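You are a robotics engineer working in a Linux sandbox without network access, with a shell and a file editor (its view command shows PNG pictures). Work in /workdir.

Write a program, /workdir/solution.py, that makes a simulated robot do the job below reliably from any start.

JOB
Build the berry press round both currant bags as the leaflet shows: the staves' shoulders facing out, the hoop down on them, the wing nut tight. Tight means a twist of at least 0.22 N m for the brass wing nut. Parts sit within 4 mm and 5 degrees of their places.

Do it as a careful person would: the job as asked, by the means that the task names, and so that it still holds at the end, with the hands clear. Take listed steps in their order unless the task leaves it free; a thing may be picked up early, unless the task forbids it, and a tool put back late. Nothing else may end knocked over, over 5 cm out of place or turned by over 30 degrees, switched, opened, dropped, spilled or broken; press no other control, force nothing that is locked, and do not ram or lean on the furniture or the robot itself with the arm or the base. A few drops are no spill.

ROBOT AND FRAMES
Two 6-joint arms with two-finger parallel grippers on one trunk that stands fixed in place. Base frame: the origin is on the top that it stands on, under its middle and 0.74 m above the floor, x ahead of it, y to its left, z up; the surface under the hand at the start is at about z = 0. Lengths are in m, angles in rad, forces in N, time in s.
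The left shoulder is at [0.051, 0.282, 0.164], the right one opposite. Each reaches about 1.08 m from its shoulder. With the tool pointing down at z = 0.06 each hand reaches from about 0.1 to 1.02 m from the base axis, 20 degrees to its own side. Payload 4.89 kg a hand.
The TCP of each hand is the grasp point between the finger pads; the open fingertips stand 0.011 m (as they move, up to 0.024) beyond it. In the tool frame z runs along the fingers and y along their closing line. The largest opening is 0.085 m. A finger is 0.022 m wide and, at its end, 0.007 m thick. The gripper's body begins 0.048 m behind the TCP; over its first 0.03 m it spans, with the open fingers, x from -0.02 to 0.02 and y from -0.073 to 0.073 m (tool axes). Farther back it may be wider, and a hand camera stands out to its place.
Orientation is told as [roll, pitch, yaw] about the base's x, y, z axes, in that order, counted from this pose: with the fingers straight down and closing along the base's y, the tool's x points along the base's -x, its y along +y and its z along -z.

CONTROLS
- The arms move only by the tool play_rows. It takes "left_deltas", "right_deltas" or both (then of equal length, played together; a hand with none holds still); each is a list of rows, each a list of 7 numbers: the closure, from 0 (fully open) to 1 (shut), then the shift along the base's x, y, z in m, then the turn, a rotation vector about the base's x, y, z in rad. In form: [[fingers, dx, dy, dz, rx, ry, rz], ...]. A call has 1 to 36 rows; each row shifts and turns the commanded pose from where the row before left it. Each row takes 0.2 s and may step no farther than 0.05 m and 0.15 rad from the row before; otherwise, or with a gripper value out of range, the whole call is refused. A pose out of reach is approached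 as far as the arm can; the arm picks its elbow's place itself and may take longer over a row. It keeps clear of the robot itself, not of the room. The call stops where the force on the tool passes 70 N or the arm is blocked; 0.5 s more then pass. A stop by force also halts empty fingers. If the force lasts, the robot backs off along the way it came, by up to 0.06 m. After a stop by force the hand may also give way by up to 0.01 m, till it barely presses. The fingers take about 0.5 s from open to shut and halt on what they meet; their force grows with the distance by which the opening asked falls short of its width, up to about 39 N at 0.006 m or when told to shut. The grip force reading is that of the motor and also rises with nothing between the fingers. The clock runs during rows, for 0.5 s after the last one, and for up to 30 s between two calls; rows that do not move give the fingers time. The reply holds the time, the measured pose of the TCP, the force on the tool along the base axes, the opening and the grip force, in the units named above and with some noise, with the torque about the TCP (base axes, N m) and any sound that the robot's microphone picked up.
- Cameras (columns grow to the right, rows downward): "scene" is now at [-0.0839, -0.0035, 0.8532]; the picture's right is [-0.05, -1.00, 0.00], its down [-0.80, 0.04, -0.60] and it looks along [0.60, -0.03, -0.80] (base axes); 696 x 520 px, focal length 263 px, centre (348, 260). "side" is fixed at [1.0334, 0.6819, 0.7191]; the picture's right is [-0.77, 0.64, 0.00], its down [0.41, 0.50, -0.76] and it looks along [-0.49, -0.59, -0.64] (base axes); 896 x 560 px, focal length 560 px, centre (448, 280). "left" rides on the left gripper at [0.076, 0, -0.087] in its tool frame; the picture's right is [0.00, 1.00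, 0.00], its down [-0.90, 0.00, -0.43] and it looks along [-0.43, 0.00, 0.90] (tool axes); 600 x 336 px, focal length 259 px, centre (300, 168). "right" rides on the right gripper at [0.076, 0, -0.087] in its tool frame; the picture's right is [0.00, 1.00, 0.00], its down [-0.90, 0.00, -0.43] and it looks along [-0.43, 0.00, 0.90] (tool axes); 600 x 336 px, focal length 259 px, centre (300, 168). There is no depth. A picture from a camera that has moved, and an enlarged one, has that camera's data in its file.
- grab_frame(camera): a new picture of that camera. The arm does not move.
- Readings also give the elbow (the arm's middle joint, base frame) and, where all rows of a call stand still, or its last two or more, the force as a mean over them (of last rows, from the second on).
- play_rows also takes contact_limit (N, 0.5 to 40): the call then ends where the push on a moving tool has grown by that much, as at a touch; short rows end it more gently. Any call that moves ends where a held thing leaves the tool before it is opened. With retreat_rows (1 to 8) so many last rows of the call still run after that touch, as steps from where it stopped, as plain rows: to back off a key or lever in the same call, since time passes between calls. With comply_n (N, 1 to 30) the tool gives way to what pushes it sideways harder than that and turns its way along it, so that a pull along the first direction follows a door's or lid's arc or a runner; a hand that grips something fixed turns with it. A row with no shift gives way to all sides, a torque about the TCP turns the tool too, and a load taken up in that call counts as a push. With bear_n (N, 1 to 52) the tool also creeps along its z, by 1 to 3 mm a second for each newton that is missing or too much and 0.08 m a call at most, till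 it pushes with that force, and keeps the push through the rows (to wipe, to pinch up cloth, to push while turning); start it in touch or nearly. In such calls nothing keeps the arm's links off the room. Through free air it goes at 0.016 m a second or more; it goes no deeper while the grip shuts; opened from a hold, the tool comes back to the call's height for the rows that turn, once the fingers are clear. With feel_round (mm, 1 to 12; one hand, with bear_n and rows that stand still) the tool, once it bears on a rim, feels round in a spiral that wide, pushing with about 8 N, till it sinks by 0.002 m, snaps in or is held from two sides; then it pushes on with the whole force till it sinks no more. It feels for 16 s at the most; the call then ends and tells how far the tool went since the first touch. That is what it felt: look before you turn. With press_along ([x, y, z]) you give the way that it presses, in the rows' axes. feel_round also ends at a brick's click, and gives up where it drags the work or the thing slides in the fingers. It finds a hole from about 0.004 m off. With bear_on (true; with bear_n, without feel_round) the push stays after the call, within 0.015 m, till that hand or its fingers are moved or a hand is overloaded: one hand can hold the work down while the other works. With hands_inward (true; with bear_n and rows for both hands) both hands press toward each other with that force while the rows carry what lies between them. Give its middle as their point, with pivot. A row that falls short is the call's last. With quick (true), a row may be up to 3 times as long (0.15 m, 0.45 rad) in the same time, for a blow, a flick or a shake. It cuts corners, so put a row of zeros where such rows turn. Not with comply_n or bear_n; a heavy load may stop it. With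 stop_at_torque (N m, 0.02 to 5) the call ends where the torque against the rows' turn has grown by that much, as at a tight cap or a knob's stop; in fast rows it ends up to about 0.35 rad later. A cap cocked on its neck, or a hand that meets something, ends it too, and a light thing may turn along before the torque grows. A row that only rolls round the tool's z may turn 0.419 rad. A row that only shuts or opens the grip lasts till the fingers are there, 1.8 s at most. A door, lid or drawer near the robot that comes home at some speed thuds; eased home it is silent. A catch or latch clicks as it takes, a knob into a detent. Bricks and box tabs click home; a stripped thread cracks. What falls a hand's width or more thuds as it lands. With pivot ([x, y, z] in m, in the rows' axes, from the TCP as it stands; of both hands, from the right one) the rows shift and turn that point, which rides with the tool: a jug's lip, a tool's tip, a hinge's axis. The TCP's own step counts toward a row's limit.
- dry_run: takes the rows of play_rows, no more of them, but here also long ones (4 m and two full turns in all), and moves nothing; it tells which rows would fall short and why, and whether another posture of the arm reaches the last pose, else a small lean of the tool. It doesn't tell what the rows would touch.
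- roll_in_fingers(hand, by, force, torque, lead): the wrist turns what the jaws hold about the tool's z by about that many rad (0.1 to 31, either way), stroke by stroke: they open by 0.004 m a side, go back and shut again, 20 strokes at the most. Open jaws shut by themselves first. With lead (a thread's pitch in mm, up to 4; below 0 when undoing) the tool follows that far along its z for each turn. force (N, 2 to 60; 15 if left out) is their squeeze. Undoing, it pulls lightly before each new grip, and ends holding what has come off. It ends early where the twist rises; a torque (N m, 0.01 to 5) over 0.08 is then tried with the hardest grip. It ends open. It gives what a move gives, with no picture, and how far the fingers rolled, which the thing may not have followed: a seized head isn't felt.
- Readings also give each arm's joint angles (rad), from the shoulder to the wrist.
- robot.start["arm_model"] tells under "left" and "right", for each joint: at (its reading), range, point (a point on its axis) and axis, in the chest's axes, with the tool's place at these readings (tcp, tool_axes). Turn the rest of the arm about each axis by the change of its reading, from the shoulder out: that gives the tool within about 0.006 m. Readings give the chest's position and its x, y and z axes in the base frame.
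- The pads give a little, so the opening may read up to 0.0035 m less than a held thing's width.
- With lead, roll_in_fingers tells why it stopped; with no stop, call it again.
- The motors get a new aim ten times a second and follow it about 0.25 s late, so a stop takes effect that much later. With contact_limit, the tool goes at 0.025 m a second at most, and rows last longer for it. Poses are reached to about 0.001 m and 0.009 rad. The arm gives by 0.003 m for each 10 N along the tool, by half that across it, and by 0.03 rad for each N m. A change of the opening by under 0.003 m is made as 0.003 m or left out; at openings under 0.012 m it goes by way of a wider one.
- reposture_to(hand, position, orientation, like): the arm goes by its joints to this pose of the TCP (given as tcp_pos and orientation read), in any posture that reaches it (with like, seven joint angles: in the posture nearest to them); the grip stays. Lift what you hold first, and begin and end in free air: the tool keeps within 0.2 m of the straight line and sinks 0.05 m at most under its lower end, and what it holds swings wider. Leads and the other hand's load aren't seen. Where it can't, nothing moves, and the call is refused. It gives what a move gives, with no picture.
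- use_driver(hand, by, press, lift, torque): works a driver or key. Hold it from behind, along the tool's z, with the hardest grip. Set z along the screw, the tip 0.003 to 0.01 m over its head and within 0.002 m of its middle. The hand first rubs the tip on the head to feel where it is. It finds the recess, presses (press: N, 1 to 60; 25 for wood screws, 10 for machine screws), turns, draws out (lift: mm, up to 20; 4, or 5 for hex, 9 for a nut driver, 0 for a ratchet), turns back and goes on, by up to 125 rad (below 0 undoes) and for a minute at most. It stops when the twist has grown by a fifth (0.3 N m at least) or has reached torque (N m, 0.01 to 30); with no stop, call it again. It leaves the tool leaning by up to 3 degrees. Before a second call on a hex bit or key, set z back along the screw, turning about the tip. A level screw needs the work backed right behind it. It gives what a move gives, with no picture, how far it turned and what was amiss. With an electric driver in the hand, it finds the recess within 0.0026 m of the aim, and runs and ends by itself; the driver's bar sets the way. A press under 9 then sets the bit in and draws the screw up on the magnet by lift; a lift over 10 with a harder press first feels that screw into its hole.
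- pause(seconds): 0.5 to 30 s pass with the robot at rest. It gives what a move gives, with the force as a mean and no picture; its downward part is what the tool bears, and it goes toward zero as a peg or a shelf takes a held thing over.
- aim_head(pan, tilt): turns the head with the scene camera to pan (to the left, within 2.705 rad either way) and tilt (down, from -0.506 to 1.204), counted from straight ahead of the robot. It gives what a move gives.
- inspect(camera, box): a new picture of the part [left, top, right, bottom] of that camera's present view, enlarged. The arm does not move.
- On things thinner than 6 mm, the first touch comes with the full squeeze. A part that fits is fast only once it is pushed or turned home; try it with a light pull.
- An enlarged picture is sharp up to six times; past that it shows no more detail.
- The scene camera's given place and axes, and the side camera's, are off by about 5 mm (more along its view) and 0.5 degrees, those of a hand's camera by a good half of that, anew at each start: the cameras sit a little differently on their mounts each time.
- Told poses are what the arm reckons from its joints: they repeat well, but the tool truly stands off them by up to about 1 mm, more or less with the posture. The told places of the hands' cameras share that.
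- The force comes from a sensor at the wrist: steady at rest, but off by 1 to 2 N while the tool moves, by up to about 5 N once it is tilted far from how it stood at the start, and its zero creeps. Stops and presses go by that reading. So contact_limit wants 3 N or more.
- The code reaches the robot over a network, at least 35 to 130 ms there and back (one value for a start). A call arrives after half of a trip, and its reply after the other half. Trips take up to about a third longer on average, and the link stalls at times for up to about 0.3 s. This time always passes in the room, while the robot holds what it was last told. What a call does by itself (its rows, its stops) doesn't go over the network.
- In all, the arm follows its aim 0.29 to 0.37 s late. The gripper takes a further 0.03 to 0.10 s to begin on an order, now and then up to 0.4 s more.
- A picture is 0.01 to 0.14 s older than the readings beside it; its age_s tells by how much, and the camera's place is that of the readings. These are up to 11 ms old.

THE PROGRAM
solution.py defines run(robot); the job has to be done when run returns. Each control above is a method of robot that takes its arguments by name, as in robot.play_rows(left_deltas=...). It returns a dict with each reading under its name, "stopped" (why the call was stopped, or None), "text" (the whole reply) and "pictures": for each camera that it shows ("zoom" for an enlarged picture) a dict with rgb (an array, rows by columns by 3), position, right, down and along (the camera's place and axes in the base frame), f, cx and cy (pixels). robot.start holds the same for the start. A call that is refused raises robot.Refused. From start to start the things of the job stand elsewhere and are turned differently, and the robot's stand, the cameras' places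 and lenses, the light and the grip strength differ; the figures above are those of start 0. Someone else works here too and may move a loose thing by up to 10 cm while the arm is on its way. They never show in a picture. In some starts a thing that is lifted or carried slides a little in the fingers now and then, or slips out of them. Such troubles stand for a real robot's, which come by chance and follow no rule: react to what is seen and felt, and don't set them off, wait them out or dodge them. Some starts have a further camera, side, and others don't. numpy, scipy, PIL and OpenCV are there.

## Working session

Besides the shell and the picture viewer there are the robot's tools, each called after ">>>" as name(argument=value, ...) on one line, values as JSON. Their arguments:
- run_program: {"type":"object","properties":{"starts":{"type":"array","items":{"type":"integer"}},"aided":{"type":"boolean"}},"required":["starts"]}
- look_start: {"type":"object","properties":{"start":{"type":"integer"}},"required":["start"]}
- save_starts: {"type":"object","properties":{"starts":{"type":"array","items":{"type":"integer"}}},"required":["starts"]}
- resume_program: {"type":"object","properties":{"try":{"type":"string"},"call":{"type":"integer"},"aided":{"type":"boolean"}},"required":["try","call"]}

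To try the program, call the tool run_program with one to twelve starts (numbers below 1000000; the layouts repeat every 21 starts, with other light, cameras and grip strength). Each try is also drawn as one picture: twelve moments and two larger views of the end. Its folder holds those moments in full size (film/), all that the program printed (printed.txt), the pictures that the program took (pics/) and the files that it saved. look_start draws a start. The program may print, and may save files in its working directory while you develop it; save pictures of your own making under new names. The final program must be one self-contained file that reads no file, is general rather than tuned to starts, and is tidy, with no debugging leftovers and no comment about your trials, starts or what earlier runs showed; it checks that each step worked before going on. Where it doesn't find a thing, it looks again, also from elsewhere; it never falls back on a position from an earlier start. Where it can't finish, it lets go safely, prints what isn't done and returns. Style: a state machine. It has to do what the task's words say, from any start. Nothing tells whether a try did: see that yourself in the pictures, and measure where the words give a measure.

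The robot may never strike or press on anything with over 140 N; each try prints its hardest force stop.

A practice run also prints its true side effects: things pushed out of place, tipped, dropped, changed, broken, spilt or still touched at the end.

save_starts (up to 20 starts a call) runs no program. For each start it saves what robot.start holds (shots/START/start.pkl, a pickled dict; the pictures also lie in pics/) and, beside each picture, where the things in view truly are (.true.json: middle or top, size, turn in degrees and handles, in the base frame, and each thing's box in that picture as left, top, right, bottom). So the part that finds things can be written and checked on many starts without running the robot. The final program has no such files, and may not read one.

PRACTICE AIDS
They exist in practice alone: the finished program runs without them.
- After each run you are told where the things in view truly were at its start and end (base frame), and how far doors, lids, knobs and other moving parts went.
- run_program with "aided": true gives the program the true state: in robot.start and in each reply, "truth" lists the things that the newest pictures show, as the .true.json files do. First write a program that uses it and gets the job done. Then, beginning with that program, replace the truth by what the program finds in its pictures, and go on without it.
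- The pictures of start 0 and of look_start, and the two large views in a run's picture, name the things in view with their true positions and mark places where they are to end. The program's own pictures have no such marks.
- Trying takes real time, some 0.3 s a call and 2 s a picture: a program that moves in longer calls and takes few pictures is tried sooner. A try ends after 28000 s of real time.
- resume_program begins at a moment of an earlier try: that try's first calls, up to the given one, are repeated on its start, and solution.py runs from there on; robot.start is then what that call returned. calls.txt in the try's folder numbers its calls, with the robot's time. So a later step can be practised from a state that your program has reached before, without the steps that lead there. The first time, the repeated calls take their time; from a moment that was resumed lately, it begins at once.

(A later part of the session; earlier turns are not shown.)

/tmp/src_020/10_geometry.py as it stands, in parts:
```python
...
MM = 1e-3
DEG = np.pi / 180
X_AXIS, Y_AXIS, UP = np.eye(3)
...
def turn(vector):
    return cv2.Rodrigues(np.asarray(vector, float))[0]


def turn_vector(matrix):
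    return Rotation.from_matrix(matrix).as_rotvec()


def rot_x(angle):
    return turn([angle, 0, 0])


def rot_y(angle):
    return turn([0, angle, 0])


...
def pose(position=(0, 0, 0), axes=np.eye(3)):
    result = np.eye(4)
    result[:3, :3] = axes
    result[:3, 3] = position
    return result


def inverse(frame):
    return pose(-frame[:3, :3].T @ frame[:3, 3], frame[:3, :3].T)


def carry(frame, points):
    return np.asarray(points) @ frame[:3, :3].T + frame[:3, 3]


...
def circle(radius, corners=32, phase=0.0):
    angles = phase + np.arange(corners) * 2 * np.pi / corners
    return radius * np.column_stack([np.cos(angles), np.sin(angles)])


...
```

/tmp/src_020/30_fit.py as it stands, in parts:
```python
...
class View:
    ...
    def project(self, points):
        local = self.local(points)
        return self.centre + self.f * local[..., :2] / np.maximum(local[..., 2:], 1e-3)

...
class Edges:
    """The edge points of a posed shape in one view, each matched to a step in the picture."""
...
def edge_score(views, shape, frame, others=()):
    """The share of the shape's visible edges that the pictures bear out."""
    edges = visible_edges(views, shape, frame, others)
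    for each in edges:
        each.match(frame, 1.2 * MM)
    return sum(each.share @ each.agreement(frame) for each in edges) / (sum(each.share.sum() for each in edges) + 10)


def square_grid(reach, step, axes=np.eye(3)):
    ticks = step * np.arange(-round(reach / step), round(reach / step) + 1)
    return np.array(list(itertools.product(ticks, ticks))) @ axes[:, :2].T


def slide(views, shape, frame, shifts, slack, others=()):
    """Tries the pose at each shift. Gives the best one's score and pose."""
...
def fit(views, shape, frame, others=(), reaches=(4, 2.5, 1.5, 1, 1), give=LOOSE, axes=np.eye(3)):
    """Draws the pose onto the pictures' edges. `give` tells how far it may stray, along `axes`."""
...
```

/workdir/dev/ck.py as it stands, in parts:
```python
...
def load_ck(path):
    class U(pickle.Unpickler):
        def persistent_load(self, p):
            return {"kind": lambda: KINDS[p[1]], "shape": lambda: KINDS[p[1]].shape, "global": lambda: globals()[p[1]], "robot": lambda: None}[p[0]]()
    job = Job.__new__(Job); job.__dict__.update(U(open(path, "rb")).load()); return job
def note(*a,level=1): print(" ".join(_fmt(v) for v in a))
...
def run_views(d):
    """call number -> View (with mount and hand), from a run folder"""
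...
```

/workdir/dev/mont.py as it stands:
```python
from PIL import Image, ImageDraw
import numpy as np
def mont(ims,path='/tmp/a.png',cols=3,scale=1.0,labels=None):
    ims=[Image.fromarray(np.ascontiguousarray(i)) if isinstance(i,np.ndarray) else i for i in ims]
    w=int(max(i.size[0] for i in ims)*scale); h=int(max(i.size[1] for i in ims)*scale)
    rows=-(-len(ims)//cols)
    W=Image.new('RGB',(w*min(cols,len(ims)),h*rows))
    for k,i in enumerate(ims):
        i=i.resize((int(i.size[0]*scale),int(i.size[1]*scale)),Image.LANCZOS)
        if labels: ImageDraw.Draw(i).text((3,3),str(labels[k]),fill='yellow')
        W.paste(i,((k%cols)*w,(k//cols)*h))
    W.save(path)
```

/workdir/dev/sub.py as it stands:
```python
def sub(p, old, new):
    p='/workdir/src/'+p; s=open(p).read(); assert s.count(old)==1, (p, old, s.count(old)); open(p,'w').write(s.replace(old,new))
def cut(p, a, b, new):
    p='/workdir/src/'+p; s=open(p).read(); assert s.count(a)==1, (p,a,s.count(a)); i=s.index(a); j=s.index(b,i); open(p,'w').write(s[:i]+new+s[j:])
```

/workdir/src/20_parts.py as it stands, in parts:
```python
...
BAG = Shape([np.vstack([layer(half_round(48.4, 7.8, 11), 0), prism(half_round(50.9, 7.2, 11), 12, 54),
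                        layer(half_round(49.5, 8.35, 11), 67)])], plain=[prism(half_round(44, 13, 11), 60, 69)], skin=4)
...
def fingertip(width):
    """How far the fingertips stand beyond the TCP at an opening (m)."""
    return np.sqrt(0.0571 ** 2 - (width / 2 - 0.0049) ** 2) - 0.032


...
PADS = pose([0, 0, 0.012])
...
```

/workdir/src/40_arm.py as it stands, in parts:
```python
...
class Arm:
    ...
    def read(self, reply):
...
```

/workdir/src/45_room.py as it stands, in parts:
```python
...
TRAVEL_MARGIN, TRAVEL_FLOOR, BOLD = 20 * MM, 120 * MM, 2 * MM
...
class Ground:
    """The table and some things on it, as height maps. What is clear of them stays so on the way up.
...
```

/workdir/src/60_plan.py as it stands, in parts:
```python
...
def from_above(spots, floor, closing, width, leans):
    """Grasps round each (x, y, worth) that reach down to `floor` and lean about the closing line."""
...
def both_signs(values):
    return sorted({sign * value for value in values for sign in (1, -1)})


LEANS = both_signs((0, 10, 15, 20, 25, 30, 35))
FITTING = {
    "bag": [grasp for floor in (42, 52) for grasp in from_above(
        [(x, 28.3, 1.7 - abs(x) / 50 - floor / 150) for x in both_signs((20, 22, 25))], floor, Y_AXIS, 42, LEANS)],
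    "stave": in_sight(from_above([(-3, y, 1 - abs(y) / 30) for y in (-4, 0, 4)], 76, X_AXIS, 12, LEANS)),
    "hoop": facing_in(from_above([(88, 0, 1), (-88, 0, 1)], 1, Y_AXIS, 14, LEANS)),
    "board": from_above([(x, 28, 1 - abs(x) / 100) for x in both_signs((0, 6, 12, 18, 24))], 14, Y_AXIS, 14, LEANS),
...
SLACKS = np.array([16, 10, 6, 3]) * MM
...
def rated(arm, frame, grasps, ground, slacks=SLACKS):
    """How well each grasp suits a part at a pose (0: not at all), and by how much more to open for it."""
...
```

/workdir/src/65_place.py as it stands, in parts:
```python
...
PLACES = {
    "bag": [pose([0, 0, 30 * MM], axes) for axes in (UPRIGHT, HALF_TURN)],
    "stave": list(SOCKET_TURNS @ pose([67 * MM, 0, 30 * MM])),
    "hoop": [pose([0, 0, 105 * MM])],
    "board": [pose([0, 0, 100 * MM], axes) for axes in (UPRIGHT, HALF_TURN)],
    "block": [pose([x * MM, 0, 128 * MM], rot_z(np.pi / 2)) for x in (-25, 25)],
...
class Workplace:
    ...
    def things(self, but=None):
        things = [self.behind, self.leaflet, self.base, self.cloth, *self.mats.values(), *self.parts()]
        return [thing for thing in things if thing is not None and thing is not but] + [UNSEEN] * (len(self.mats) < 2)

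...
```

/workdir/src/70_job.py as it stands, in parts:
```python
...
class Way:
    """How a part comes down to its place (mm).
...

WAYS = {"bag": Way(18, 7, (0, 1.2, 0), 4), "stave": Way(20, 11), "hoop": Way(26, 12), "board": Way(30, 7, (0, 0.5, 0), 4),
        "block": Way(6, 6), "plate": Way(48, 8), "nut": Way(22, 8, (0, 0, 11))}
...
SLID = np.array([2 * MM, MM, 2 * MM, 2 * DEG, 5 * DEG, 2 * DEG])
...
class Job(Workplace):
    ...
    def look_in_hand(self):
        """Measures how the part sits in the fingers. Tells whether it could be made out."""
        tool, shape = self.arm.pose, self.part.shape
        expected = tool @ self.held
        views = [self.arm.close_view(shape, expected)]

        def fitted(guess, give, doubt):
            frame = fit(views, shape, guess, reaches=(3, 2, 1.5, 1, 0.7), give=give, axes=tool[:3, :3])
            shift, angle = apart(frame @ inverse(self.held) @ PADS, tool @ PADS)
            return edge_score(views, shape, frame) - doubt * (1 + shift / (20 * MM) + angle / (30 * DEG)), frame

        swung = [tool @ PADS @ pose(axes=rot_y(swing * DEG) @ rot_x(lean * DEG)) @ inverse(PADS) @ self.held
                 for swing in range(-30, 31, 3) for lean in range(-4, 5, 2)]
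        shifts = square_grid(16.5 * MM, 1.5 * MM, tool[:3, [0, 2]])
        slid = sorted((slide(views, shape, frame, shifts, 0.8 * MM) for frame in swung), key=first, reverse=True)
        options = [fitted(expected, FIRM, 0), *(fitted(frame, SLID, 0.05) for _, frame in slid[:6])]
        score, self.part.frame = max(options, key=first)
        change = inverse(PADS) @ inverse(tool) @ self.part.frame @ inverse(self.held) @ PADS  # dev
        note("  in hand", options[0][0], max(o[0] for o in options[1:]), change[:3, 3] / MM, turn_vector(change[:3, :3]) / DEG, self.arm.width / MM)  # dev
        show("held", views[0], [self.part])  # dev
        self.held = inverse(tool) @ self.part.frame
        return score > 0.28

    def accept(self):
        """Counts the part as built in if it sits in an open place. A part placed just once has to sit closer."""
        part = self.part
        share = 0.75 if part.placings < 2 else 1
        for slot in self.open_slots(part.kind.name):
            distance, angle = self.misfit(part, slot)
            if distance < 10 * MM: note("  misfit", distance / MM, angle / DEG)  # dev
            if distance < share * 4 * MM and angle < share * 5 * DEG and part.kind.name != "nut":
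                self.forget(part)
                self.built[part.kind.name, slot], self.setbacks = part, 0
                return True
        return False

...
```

View /tmp/a.png

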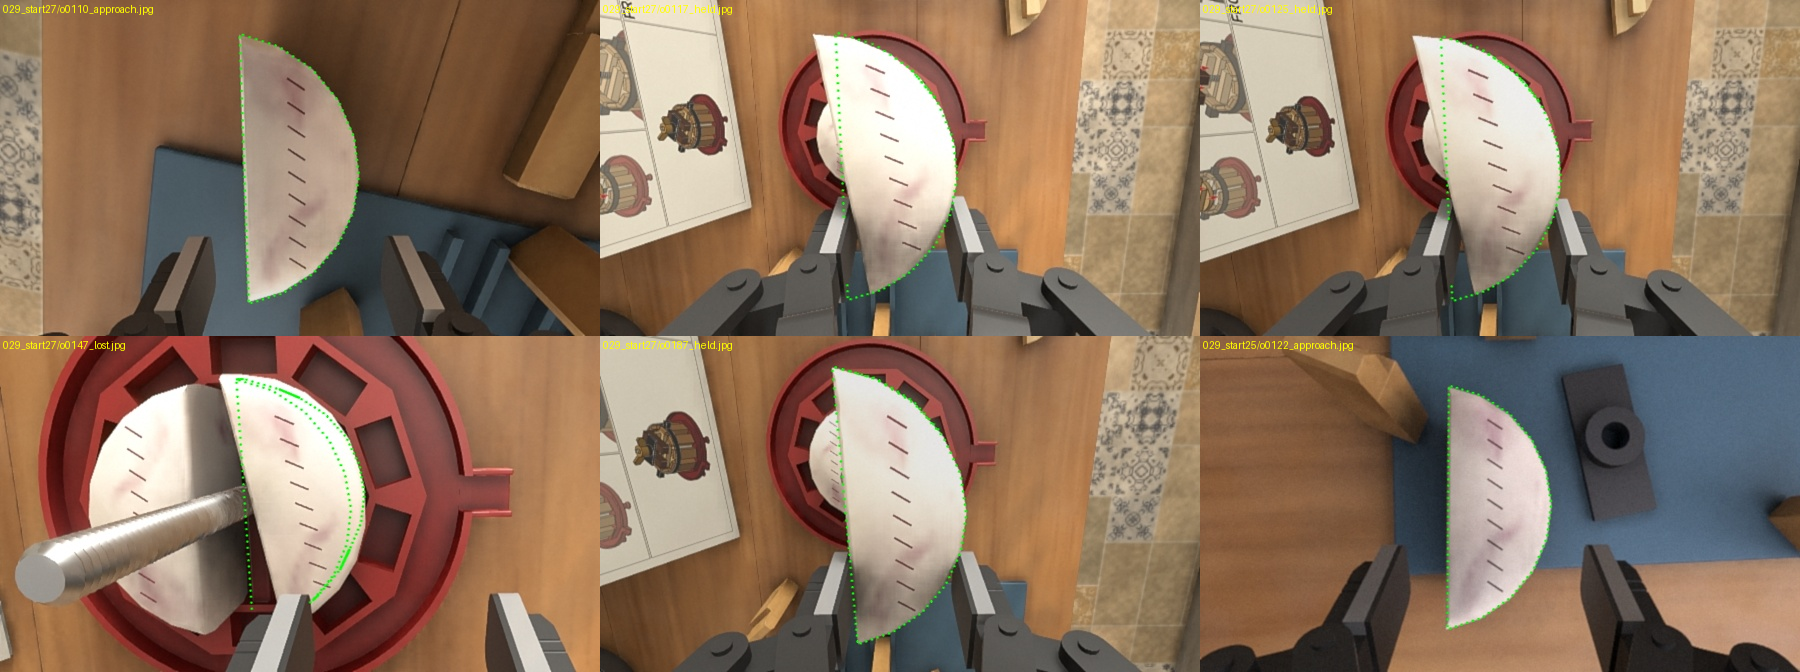

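```bash
cd /workdir && cat > /tmp/t.py <<'E'
exec(open('/workdir/dev/ck.py').read())
def desc(g):
    tip=g.frame[:3,3]+fingertip(g.width)*g.frame[:3,2]; lean=np.degrees(np.arctan2(g.frame[0,2],-g.frame[2,2]))
    pts=carry(g.frame,[[x,0,fingertip(g.width)-z] for x in (-.011,.011) for z in np.arange(0,.0375,.001)]); pts=pts[pts[:,2]<0.056]
    return f"x{tip[0]/MM:+.0f} z{tip[2]/MM:.0f} lean{lean*np.sign(tip[0]):+.0f} cam{'in' if g.frame[0,0]*tip[0]<0 else 'out'} near{np.abs(pts[:,0]).min()/MM:.0f}"
if __name__=='__main__':
  for d in sorted(glob.glob('runs/029_*')+glob.glob('runs/023_*')):
    out=[]
    for ck in sorted(glob.glob(d+'/ck*.pkl'))[1:6]:
        j=load_ck(ck)
        if j.part.kind.name=='bag' and j.transfer.slot is not None: out.append(f"{desc(j.transfer.grasp)} m{j.transfer.merit:.2f} sl{j.transfer.place_slack/MM:.0f}")
    print(d[5:],' | '.join(out))
  job=load_ck('runs/029_start27/ck0104.pkl'); arm=job.right; goal=job.base.frame@PLACES['bag'][1]@WAYS['bag'].aim
  G=[g for floor in (36,42,47,52) for g in from_above([(x,28.3,1) for x in both_signs((16,18,20,22,25))],floor,Y_AXIS,42,LEANS)]
  for give in (0,MM,BOLD):
    m,s=rated(arm,goal,G,Ground(job.things(),give),SLACKS[1:]); print(give)
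    print('; '.join(f"{desc(G[k])} {m[k]:.2f}/{s[k]/MM:.0f}" for k in sorted(np.flatnonzero(m),key=lambda k:int(desc(G[k]).split('near')[1]))[:24]))
E
python /tmp/t.py
```

```text
023_start22 x-24 z45 lean-15 camin near13 m0.90 sl10 | x+19 z45 lean-15 camin near8 m0.17 sl3
023_start23 x-24 z45 lean-15 camin near13 m0.90 sl10 | x+24 z45 lean-15 camin near13 m0.90 sl10
023_start24 x-24 z45 lean-15 camin near13 m0.90 sl10 | x+19 z48 lean-35 camin near10 m0.06 sl3
023_start29 x+24 z45 lean-15 camin near13 m0.90 sl10 | x+19 z45 lean-15 camin near8 m0.45 sl3
023_start34 x+24 z45 lean-15 camin near13 m0.90 sl10 | x+20 z56 lean-20 camin near31 m0.47 sl3
023_start35 x-24 z45 lean-15 camin near13 m0.90 sl10 | x-24 z45 lean-15 camin near13 m0.90 sl10
023_start40 x-24 z45 lean-15 camin near13 m0.90 sl10 | x-19 z55 lean-15 camout near29 m0.42 sl3
029_start21 x+24 z45 lean-15 camin near13 m0.90 sl10 | x-21 z55 lean-15 camout near31 m0.49 sl6
029_start25 x+24 z45 lean-15 camin near13 m0.90 sl10 | x+22 z58 lean-30 camin near32 m0.32 sl3 | x+19 z55 lean-15 camin near29 m0.21 sl3 | x-23 z57 lean-25 camout near33 m0.13 sl3
029_start26 x+24 z45 lean-15 camin near13 m0.90 sl10 | x-19 z55 lean-15 camout near29 m0.42 sl3
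029_start27 x-24 z45 lean-15 camin near13 m0.90 sl10 | x+21 z45 lean-15 camin near10 m0.43 sl3 | x+19 z45 lean-15 camout near8 m0.17 sl3
029_start28 x+24 z45 lean-15 camin near13 m0.77 sl10 | x+21 z55 lean-15 camin near31 m0.49 sl3
029_start44 x-24 z45 lean-15 camin near13 m0.90 sl10 | x+19 z55 lean-15 camin near29 m0.16 sl3
029_start56 x-24 z45 lean-15 camin near13 m0.90 sl10 | x-21 z55 lean-15 camout near31 m0.40 sl3
0
x+17 z48 lean-35 camin near8 0.43/3; x+17 z48 lean-35 camout near8 0.43/3; x+21 z45 lean-15 camin near10 0.43/3; x+21 z45 lean-15 camout near10 0.43/3; x+20 z46 lean-20 camin near10 0.43/3; x+20 z46 lean-20 camout near10 0.43/3; x+20 z47 lean-25 camin near10 0.43/3; x+20 z47 lean-25 camout near10 0.43/3; x+20 z48 lean-30 camin near10 0.43/3; x+20 z48 lean-30 camout near10 0.43/3; x+19 z48 lean-35 camin near10 0.43/3; x+19 z48 lean-35 camout near10 0.43/3; x+21 z50 lean-15 camin near10 0.43/3; x+21 z50 lean-15 camout near10 0.43/3; x+20 z51 lean-20 camin near10 0.43/3; x+20 z51 lean-20 camout near10 0.43/3; x+24 z38 lean-10 camin near13 0.43/3; x+24 z38 lean-10 camout near13 0.43/3; x+24 z39 lean-15 camin near13 0.43/3; x+24 z39 lean-15 camout near13 0.43/3; x+23 z40 lean-20 camin near13 0.43/3; x+23 z40 lean-20 camout near13 0.43/3; x+24 z44 lean-10 camin near13 0.43/3; x+24 z44 lean-10 camout near13 0.43/3
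0.001
x-18 z40 lean-20 camout near8 0.43/3; x-18 z40 lean-20 camin near8 0.43/3; x-19 z39 lean-15 camout near8 0.43/3; x-19 z39 lean-15 camin near8 0.43/3; x+19 z39 lean-15 camin near8 0.43/3; x+19 z39 lean-15 camout near8 0.43/3; x+18 z40 lean-20 camin near8 0.43/3; x-17 z48 lean-35 camout near8 0.43/3; x-17 z48 lean-35 camin near8 0.43/3; x-18 z48 lean-30 camout near8 0.43/3; x-18 z48 lean-30 camin near8 0.43/3; x-18 z47 lean-25 camout near8 0.43/3; x-18 z47 lean-25 camin near8 0.43/3; x-18 z46 lean-20 camout near8 0.43/3; x-18 z46 lean-20 camin near8 0.43/3; x-19 z45 lean-15 camout near8 0.43/3; x-19 z45 lean-15 camin near8 0.43/3; x+19 z45 lean-15 camin near8 0.43/3; x+19 z45 lean-15 camout near8 0.43/3; x+18 z46 lean-20 camin near8 0.43/3; x+18 z46 lean-20 camout near8 0.43/3; x+18 z47 lean-25 camin near8 0.43/3; x+18 z47 lean-25 camout near8 0.43/3; x+18 z48 lean-30 camin near8 0.43/3
0.002
x-15 z42 lean-30 camout near6 0.43/3; x-15 z42 lean-30 camin near6 0.43/3; x-16 z41 lean-25 camout near6 0.43/3; x-16 z41 lean-25 camin near6 0.43/3; x-16 z40 lean-20 camout near6 0.43/3; x-16 z40 lean-20 camin near6 0.43/3; x-17 z39 lean-15 camout near6 0.43/3; x-17 z39 lean-15 camin near6 0.43/3; x-15 z48 lean-35 camout near6 0.43/3; x-15 z48 lean-35 camin near6 0.43/3; x-15 z48 lean-30 camout near6 0.43/3; x-15 z48 lean-30 camin near6 0.43/3; x-16 z47 lean-25 camout near6 0.43/3; x-16 z47 lean-25 camin near6 0.43/3; x-16 z46 lean-20 camout near6 0.43/3; x-16 z46 lean-20 camin near6 0.43/3; x-17 z45 lean-15 camout near6 0.43/3; x-17 z45 lean-15 camin near6 0.43/3; x+15 z48 lean-35 camin near6 0.43/6; x+15 z48 lean-35 camout near6 0.43/6; x-16 z51 lean-20 camout near6 0.43/3; x-16 z51 lean-20 camin near6 0.43/3; x-17 z50 lean-15 camout near6 0.43/3; x-17 z50 lean-15 camin near6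 0.43/3
```

```bash
cd /workdir && cat > /tmp/p.py <<'E'
exec(open('/workdir/dev/sub.py').read())
sub('70_job.py','''        swung = [tool @ PADS @ pose(axes=rot_y(swing * DEG) @ rot_x(lean * DEG)) @ inverse(PADS) @ self.held
                 for swing in range(-30, 31, 3) for lean in range(-4, 5, 2)]
''','''        turns = [rot_y(swing * DEG) @ rot_x(lean * DEG) for swing in range(-30, 31, 3) for lean in range(-4, 5, 2)]
        turns += [turn(twist * DEG * self.held[:3, 2]) for twist in range(-15, 16, 2)]
        swung = [tool @ PADS @ pose(axes=axes) @ inverse(PADS) @ self.held for axes in turns]
''')
sub('60_plan.py','''    "bag": [grasp for floor in (42, 52) for grasp in from_above(
        [(x, 28.3, 1.7 - abs(x) / 50 - floor / 150) for x in both_signs((20, 22, 25))], floor, Y_AXIS, 42, LEANS)],
''','''    "bag": from_above([(x, 28.3, 1.42 - abs(x) / 50) for x in both_signs((20, 22, 25))], 42, Y_AXIS, 42, LEANS[1:-1]),
''')
sub('70_job.py','Way(18, 7, (0, 1.2, 0), 4)','Way(18, 7, (0, 0.8, 0), 4)')
sub('70_job.py','''A part placed just once has to sit closer."""
        part = self.part
        share = 0.75 if part.placings < 2 else 1
''','''The fewer tries it has had, the closer it has to sit."""
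        part = self.part
        share = np.clip(0.6 + 0.125 * part.placings, 0.725, 1)
''')
E
python /tmp/p.py; ./build.sh; cat > /tmp/t.py <<'E'
exec(open('/workdir/dev/ck.py').read())
def show(*a): pass
for d in sorted(glob.glob('runs/029_*')):
    get=run_views(d); L=open(d+'/log.txt').read().splitlines()
    cks=sorted(glob.glob(d+'/ck*.pkl'))
    for a,b in zip(cks[:3],cks[1:4]):
        j=load_ck(b); c0,c1=(int(os.path.basename(x)[2:6]) for x in (a,b))
        if j.part.kind.name!='bag': continue
        for l in L:
            c=int(l.split()[0])
            if 'in hand' in l and c0<c<c1:
                v=get(c); j.arm.pose=v.tool; j.arm.close_view=lambda *a:v; j.held=inverse(j.transfer.grasp.frame); j.arm.width=float(l.split()[-1])*MM
                print(d[9:],c,end=' '); j.look_in_hand(); break
E
python /tmp/t.py; python dev/plansim.py 029 21 25 26 27 28 44 56 | cut -c1-90
```

```text
2315 solution.py
start21 105   in hand 0.851 0.801 [0.2 0.5 1.5] [-0.656 0.129 -0.43] 41.2
start21 129   in hand 0.526 0.618 [-1.1 0 1.9] [0.7 1.6 2.9] 38
start25 105   in hand 0.83 0.792 [-0.1 0.6 1.2] [-0.32 0.196 -0.794] 41.4
start25 166   in hand 0.791 0.742 [-1.3 0.2 0.9] [-0.005 0.193 -0.071] 40.7
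start26 93   in hand 0.802 0.773 [-0.1 0.9 1.2] [-0.574 0.353 -0.619] 41.6
start26 116   in hand 0.687 0.635 [0.1 0.6 0.9] [-0.486 0.187 0.391] 40.3
start27 93   in hand 0.884 0.836 [-0.5 -0.2 1.4] [1 0.4 0.2] 41.6
start27 117   in hand 0.598 0.542 [-0.1 -1.7 0.6] [-0.6 0 1.8] 39.6
start27 187   in hand 0.839 0.79 [-0.631 -0.168 0.261] [0.697 -0.039 -0.101] 38.8
start28 104   in hand 0.843 0.798 [-0.351 0.496 0.726] [-0.6 0.3 -0.8] 41.6
start28 127   in hand 0.573 0.64 [2.1 1.2 2] [1.8 -2.8 -4.5] 38.4
start44 104   in hand 0.876 0.822 [-0.211 -0.218 0.704] [1.1 0.3 0.5] 41.6
start44 127   in hand 0.82 0.77 [-0.1 1.1 1.1] [0.4 0.2 -0.9] 40.5
start56 104   in hand 0.854 0.816 [-0.2 -1 0.7] [0.4 0.2 1.2] 41.6
start56 128   in hand 0.694 0.646 [-0.339 0.543 0.784] [0.288 0.189 0.684] 40.4
21 16 bag1R:0.9 bag0R:0.1 sta0R:1.0 sta9R:1.0 sta8R:1.0 sta1R:1.0 sta2R:1.0 sta7R:1.0 sta3
25 24 bag1R:0.9 bag0R:0.1 sta0R:1.0 sta1R:1.0 sta9R:1.0 sta2R:1.0 sta8R:1.0 sta3R:0.7 sta7
26 25 bag1R:0.9 bag0R:0.1 sta0R:1.0 sta9R:1.0 sta1R:1.0 sta8R:1.0 sta2R:0.7 sta7R:1.0 sta3
27 25 bag0R:0.9 bag1R:0.2 sta0R:1.0 sta1R:1.0 sta9R:1.0 sta2R:1.0 sta8R:1.0 sta3R:1.0 sta7
28 21 bag1R:0.8 bag0R:0.1 sta0R:1.0 sta9R:1.0 sta1R:1.0 sta8R:1.0 sta2R:1.0 sta7R:0.9 sta3
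44 35 bag0R:0.9 bag1R:0.1 sta0R:1.0 sta1R:1.0 sta9R:1.0 sta2R:1.0 sta8R:1.0 sta3R:1.0 sta7
56 34 bag1R:0.9 bag0R:0.1 sta0R:1.0 sta9R:0.9 sta1R:1.0 sta8R:1.0 sta2R:1.0 sta7R:1.0 sta3
```

```bash
cd /workdir && cat > /tmp/t.py <<'E'
exec(open('/workdir/dev/ck.py').read())
ims=[]
for s,c in ((27,117),(21,129),(28,127),(26,116),(56,128),(25,166)):
    d=f'runs/029_start{s}'; get=run_views(d); v=get(c); tool=v.tool
    j=next(load_ck(b) for b in sorted(glob.glob(d+'/ck*.pkl')) if int(os.path.basename(b)[2:6])>c)
    g=j.transfer.grasp
    if s==27: g=j.part.failed_grasps[0] if j.part.failed_grasps else next(g for g in FITTING['bag'] if abs(g.frame[0,3]-0.0275)<0.002 and abs(g.frame[0,2]+.259)<.01 and g.frame[0,0]<0)
    held=inverse(g.frame); best=[]
    for tw in range(-15,16,3):
        for sw in (-4,0,4):
            f=tool@PADS@pose(axes=turn(tw*DEG*held[:3,2])@rot_y(sw*DEG))@inverse(PADS)@held
            sh=np.vstack([square_grid(9*MM,1.5*MM,tool[:3,[0,2]])+y*MM*tool[:3,1] for y in (-3,-1.5,0,1.5,3)])
            best.append(slide([v],BAG,f,sh,0.8*MM))
    fits=[fit([v],BAG,f,reaches=(3,2,1.5,1,.7),give=SLID,axes=tool[:3,:3]) for _,f in sorted(best,key=first,reverse=True)[:5]]
    f=max(fits,key=lambda f:edge_score([v],BAG,f)); ch=inverse(PADS)@inverse(tool)@f@inverse(held)@PADS
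    note(s,edge_score([v],BAG,f),ch[:3,3]/MM,turn_vector(ch[:3,:3])/DEG)
    im=v.rgb.copy()
    for u,w in v.project(carry(f,Edges(v,BAG,f).own)): cv2.circle(im,(int(u*16),int(w*16)),10,(0,255,0),-1,cv2.LINE_AA,4)
    ims.append(im)
mont(ims)
E
python /tmp/t.py
```

```text
27 0.828 [5.7 3.4 3.4] [2.7 -2.8 -10.6]
21 0.733 [-3.3 1.3 1.9] [1.9 2.7 5]
28 0.719 [2.8 1.3 1.7] [1.1 -4.7 -5.1]
26 0.704 [-1 0.7 0.3] [-0.4 1.5 0.5]
56 0.7 [-1.8 0.6 -0.2] [0.4 1.9 0.7]
25 0.797 [-1.3 0.3 1] [-0.095 -0.388 -0.202]
```

View /tmp/a.png

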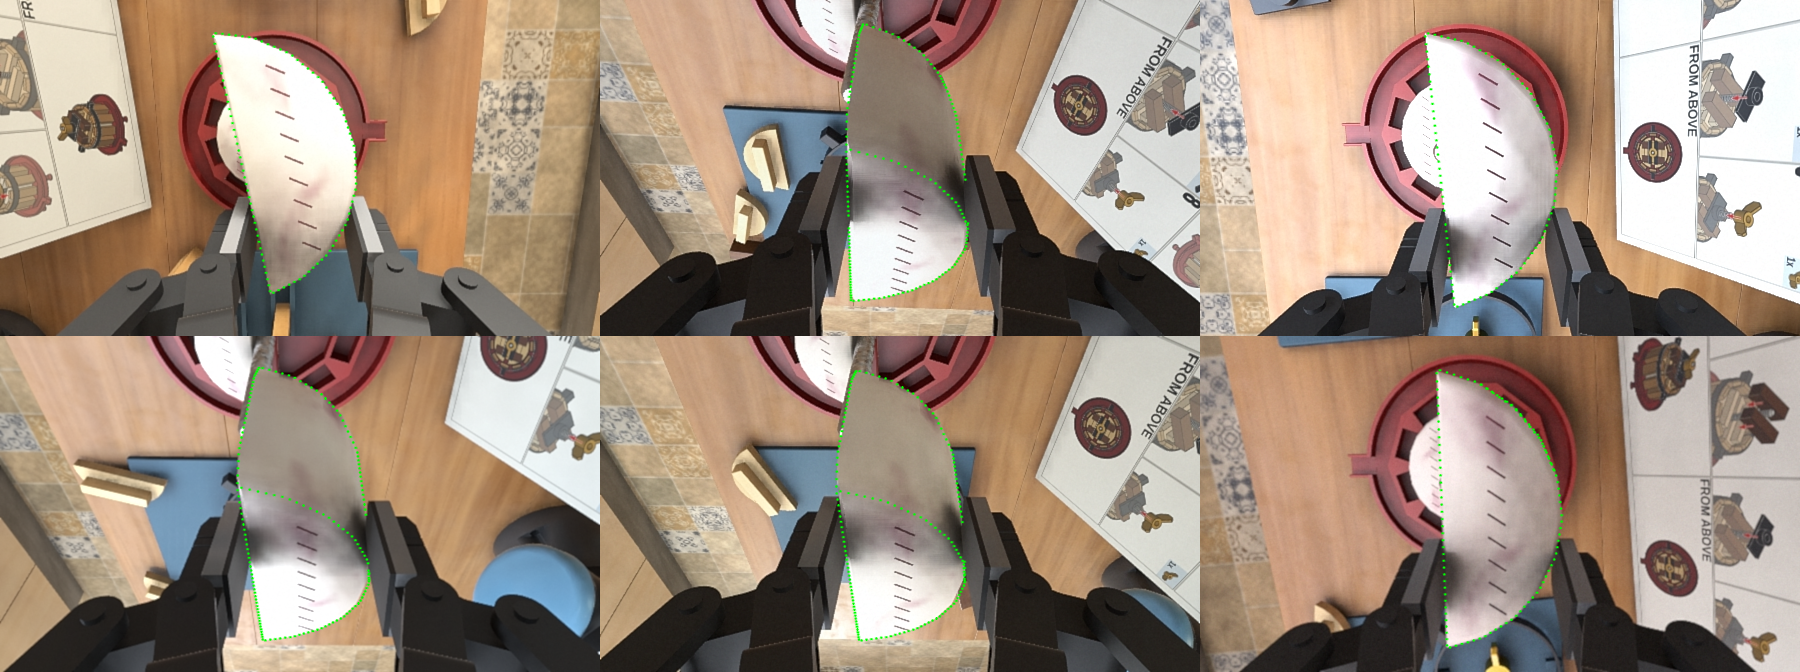

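```bash
cd /workdir && wc -l src/*.py && grep -n "def look_in_hand" -A75 src/*.py
```

```text
   255 src/10_geometry.py
    72 src/20_parts.py
   237 src/30_fit.py
   176 src/40_arm.py
   126 src/45_room.py
   258 src/50_find.py
   292 src/60_plan.py
   270 src/65_place.py
   567 src/70_job.py
  2253 total
src/70_job.py:186:    def look_in_hand(self):
src/70_job.py-187-        """Measures how the part sits in the fingers. Tells whether it could be made out."""
src/70_job.py-188-        tool, shape = self.arm.pose, self.part.shape
src/70_job.py-189-        expected = tool @ self.held
src/70_job.py-190-        views = [self.arm.close_view(shape, expected)]
src/70_job.py-191-
src/70_job.py-192-        def fitted(guess, give, doubt):
src/70_job.py-193-            frame = fit(views, shape, guess, reaches=(3, 2, 1.5, 1, 0.7), give=give, axes=tool[:3, :3])
src/70_job.py-194-            shift, angle = apart(frame @ inverse(self.held) @ PADS, tool @ PADS)
src/70_job.py-195-            return edge_score(views, shape, frame) - doubt * (1 + shift / (20 * MM) + angle / (30 * DEG)), frame
src/70_job.py-196-
src/70_job.py-197-        turns = [rot_y(swing * DEG) @ rot_x(lean * DEG) for swing in range(-30, 31, 3) for lean in range(-4, 5, 2)]
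src/70_job.py-198-        turns += [turn(twist * DEG * self.held[:3, 2]) for twist in range(-15, 16, 2)]
src/70_job.py-199-        swung = [tool @ PADS @ pose(axes=axes) @ inverse(PADS) @ self.held for axes in turns]
src/70_job.py-200-        shifts = square_grid(16.5 * MM, 1.5 * MM, tool[:3, [0, 2]])
src/70_job.py-201-        slid = sorted((slide(views, shape, frame, shifts, 0.8 * MM) for frame in swung), key=first, reverse=True)
src/70_job.py-202-        options = [fitted(expected, FIRM, 0), *(fitted(frame, SLID, 0.05) for _, frame in slid[:6])]
src/70_job.py-203-        score, self.part.frame = max(options, key=first)
src/70_job.py-204-        change = inverse(PADS) @ inverse(tool) @ self.part.frame @ inverse(self.held) @ PADS  # dev
src/70_job.py-205-        note("  in hand", options[0][0], max(o[0] for o in options[1:]), change[:3, 3] / MM, turn_vector(change[:3, :3]) / DEG, self.arm.width / MM)  # dev
src/70_job.py-206-        show("held", views[0], [self.part])  # dev
src/70_job.py-207-        self.held = inverse(tool) @ self.part.frame
src/70_job.py-208-        return score > 0.28
src/70_job.py-209-
src/70_job.py-210-    def accept(self):
src/70_job.py-211-        """Counts the part as built in if it sits in an open place. The fewer tries it has had, the closer it has to sit."""
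src/70_job.py-212-        part = self.part
src/70_job.py-213-        share = np.clip(0.6 + 0.125 * part.placings, 0.725, 1)
src/70_job.py-214-        for slot in self.open_slots(part.kind.name):
src/70_job.py-215-            distance, angle = self.misfit(part, slot)
src/70_job.py-216-            if distance < 10 * MM: note("  misfit", distance / MM, angle / DEG)  # dev
src/70_job.py-217-            if distance < share * 4 * MM and angle < share * 5 * DEG and part.kind.name != "nut":
src/70_job.py-218-                self.forget(part)
src/70_job.py-219-                self.built[part.kind.name, slot], self.setbacks = part, 0
src/70_job.py-220-                return True
src/70_job.py-221-        return False
src/70_job.py-222-
src/70_job.py-223-    # ------------------------------------------------------------ moving a part
src/70_job.py-224-
src/70_job.py-225-    def approach(self):
src/70_job.py-226-        """Comes over the part and looks at it from two places."""
src/70_job.py-227-        arm, part, transfer = self.arm, self.part, self.transfer
src/70_job.py-228-        self.clear_away(arm)
src/70_job.py-229-        planned, tool = part.frame, part.frame @ transfer.grasp.frame
src/70_job.py-230-        arm.set_width(transfer.grasp.width + transfer.pick_slack)
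src/70_job.py-231-        ready = shifted(tool, APPROACH * way_out(tool))
src/70_job.py-232-        asides = [shifted(ready, way * 0.05 * tool[:3, 1]) for way in (1, -1)]
src/70_job.py-233-        if not any(self.try_to_go(arm, self.raised(arm, aside, 0.07)) for aside in asides):
src/70_job.py-234-            self.go(arm, self.raised(arm, ready, 0.07))
src/70_job.py-235-        views = [self.look_at_part()]
src/70_job.py-236-        self.confirm(views, 8 * MM)
src/70_job.py-237-        if apart(part.frame, planned)[0] > 3 * MM or apart(part.frame, planned)[1] > 10 * DEG:
src/70_job.py-238-            return self.choose
src/70_job.py-239-        self.go(arm, self.raised(arm, ready))
src/70_job.py-240-        if arm.move(ready, 0.1, contact_limit=8):
src/70_job.py-241-            raise Setback("the hand met something on its way down")
src/70_job.py-242-        views.append(self.look_at_part())
src/70_job.py-243-        self.confirm(views, 3 * MM)
src/70_job.py-244-        show("approach", views[-1], [part], self.parts())  # dev
src/70_job.py-245-        if self.accept() or apart(part.frame, planned)[0] > 3 * MM or apart(part.frame, planned)[1] > 3 * DEG:
src/70_job.py-246-            self.rise()
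src/70_job.py-247-            return self.choose
src/70_job.py-248-        return self.grip
src/70_job.py-249-
src/70_job.py-250-    def grip(self):
src/70_job.py-251-        arm, part, grasp = self.arm, self.part, self.transfer.grasp
src/70_job.py-252-        tool = part.frame @ grasp.frame
src/70_job.py-253-        arm.move(shifted(tool, APPROACH * way_out(tool)), 0.05)
src/70_job.py-254-        if arm.creep(tool, 4 * MM, 6) and apart(arm.pose, tool)[0] > 3 * MM:
src/70_job.py-255-            raise Setback(f"the fingers met something at the {part.kind.name}")
src/70_job.py-256-        arm.set_width(0)
src/70_job.py-257-        note("  gripped", (arm.width - grasp.width) / MM, arm.squeeze, arm.force)  # dev
src/70_job.py-258-        if abs(arm.width - grasp.width + MM) > 3.5 * MM:
src/70_job.py-259-            raise Setback(f"the fingers did not close on the {part.kind.name}")
src/70_job.py-260-        held = inverse(arm.pose) @ part.frame
src/70_job.py-261-        held[1, 3] = inverse(grasp.frame)[1, 3]
```

```bash
cd /workdir && cat dev/ck.py && cat dev/sub.py
```

```text
import sys
src=open('/workdir/solution.py').read()
exec(compile(src,'solution.py','exec'))
def load_ck(path):
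    class U(pickle.Unpickler):
        def persistent_load(self, p):
            return {"kind": lambda: KINDS[p[1]], "shape": lambda: KINDS[p[1]].shape, "global": lambda: globals()[p[1]], "robot": lambda: None}[p[0]]()
    job = Job.__new__(Job); job.__dict__.update(U(open(path, "rb")).load()); return job
def note(*a,level=1): print(" ".join(_fmt(v) for v in a))
import glob, re
def run_views(d):
    """call number -> View (with mount and hand), from a run folder"""
    rows={}; last=0
    for l in open(d+'/log.txt'):
        m=re.match(r'\s*(\d+)\s+\d+     (left|right) \d+ .* w ([\d.]+)',l)
        if m: rows[int(m[1])]=(m[2],float(m[3]))
        last=int(l.split()[0])
    pics=sorted((f for f in glob.glob(d+'/pics/*.json') if not os.path.basename(f).startswith('000')),key=lambda f:int(os.path.basename(f).split('_')[0]))
    first=min(rows); calls=[c for c in range(first,last+1) if c not in rows]
    job=load_ck(sorted(glob.glob(d+'/ck*.pkl'))[0])
    table=dict(zip(calls,pics[1:] if first>1 else pics))
    def get(c):
        f=table[c]; p=json.load(open(f)); p={k:np.array(v) if isinstance(v,list) else v for k,v in p.items()}
        p['rgb']=cv2.imread(f[:-4]+'png')[...,::-1]
        name,w=rows[max(r for r in rows if r<c)]
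        v=View(p,getattr(job,name).mount)
        tool=v.told@inverse(pose(LENS,np.column_stack([Y_AXIS,np.cross(SIGHT,Y_AXIS),SIGHT])))
        v.hand=[(fingers(round(w)),tool)]; v.tool=tool
        return v
    return get
_l=open('/workdir/dev/lib.py').read(); exec(_l[_l.index('def overlay'):])
sys.path.insert(0,'/workdir/dev')
from mont import mont
def survey_before(d,c):
    """the wide views of the last survey of one arm that ends at or before call c"""
    get=run_views(d); moves={int(l.split()[0]) for l in open(d+'/log.txt') if re.match(r'\s*\d+\s+\d+     (left|right) \d+ ',l)}
    views=[]; k=c; side=None
    rows={int(l.split()[0]):l.split()[2] for l in open(d+'/log.txt') if re.match(r'\s*\d+\s+\d+     (left|right) \d+ ',l)}
    while k>4 and len(views)<5 and c-k<48:
        if not any(j in moves for j in range(k-3,k+1)) and k-4 in moves:
            if side and rows[k-4]!=side: break
            side=rows[k-4]; t=[get(j) for j in range(k-3,k+1)]; v=t[0]
            v.rgb=np.vstack([np.hstack([t[0].rgb,t[1].rgb]),np.hstack([t[2].rgb,t[3].rgb])]); v.size=np.array(v.rgb.shape[1::-1]); views.insert(0,v); k-=4
        else:
            if views and k not in moves: break
            k-=1
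    return side,views
def sub(p, old, new):
    p='/workdir/src/'+p; s=open(p).read(); assert s.count(old)==1, (p, old, s.count(old)); open(p,'w').write(s.replace(old,new))
def cut(p, a, b, new):
    p='/workdir/src/'+p; s=open(p).read(); assert s.count(a)==1, (p,a,s.count(a)); i=s.index(a); j=s.index(b,i); open(p,'w').write(s[:i]+new+s[j:])
```

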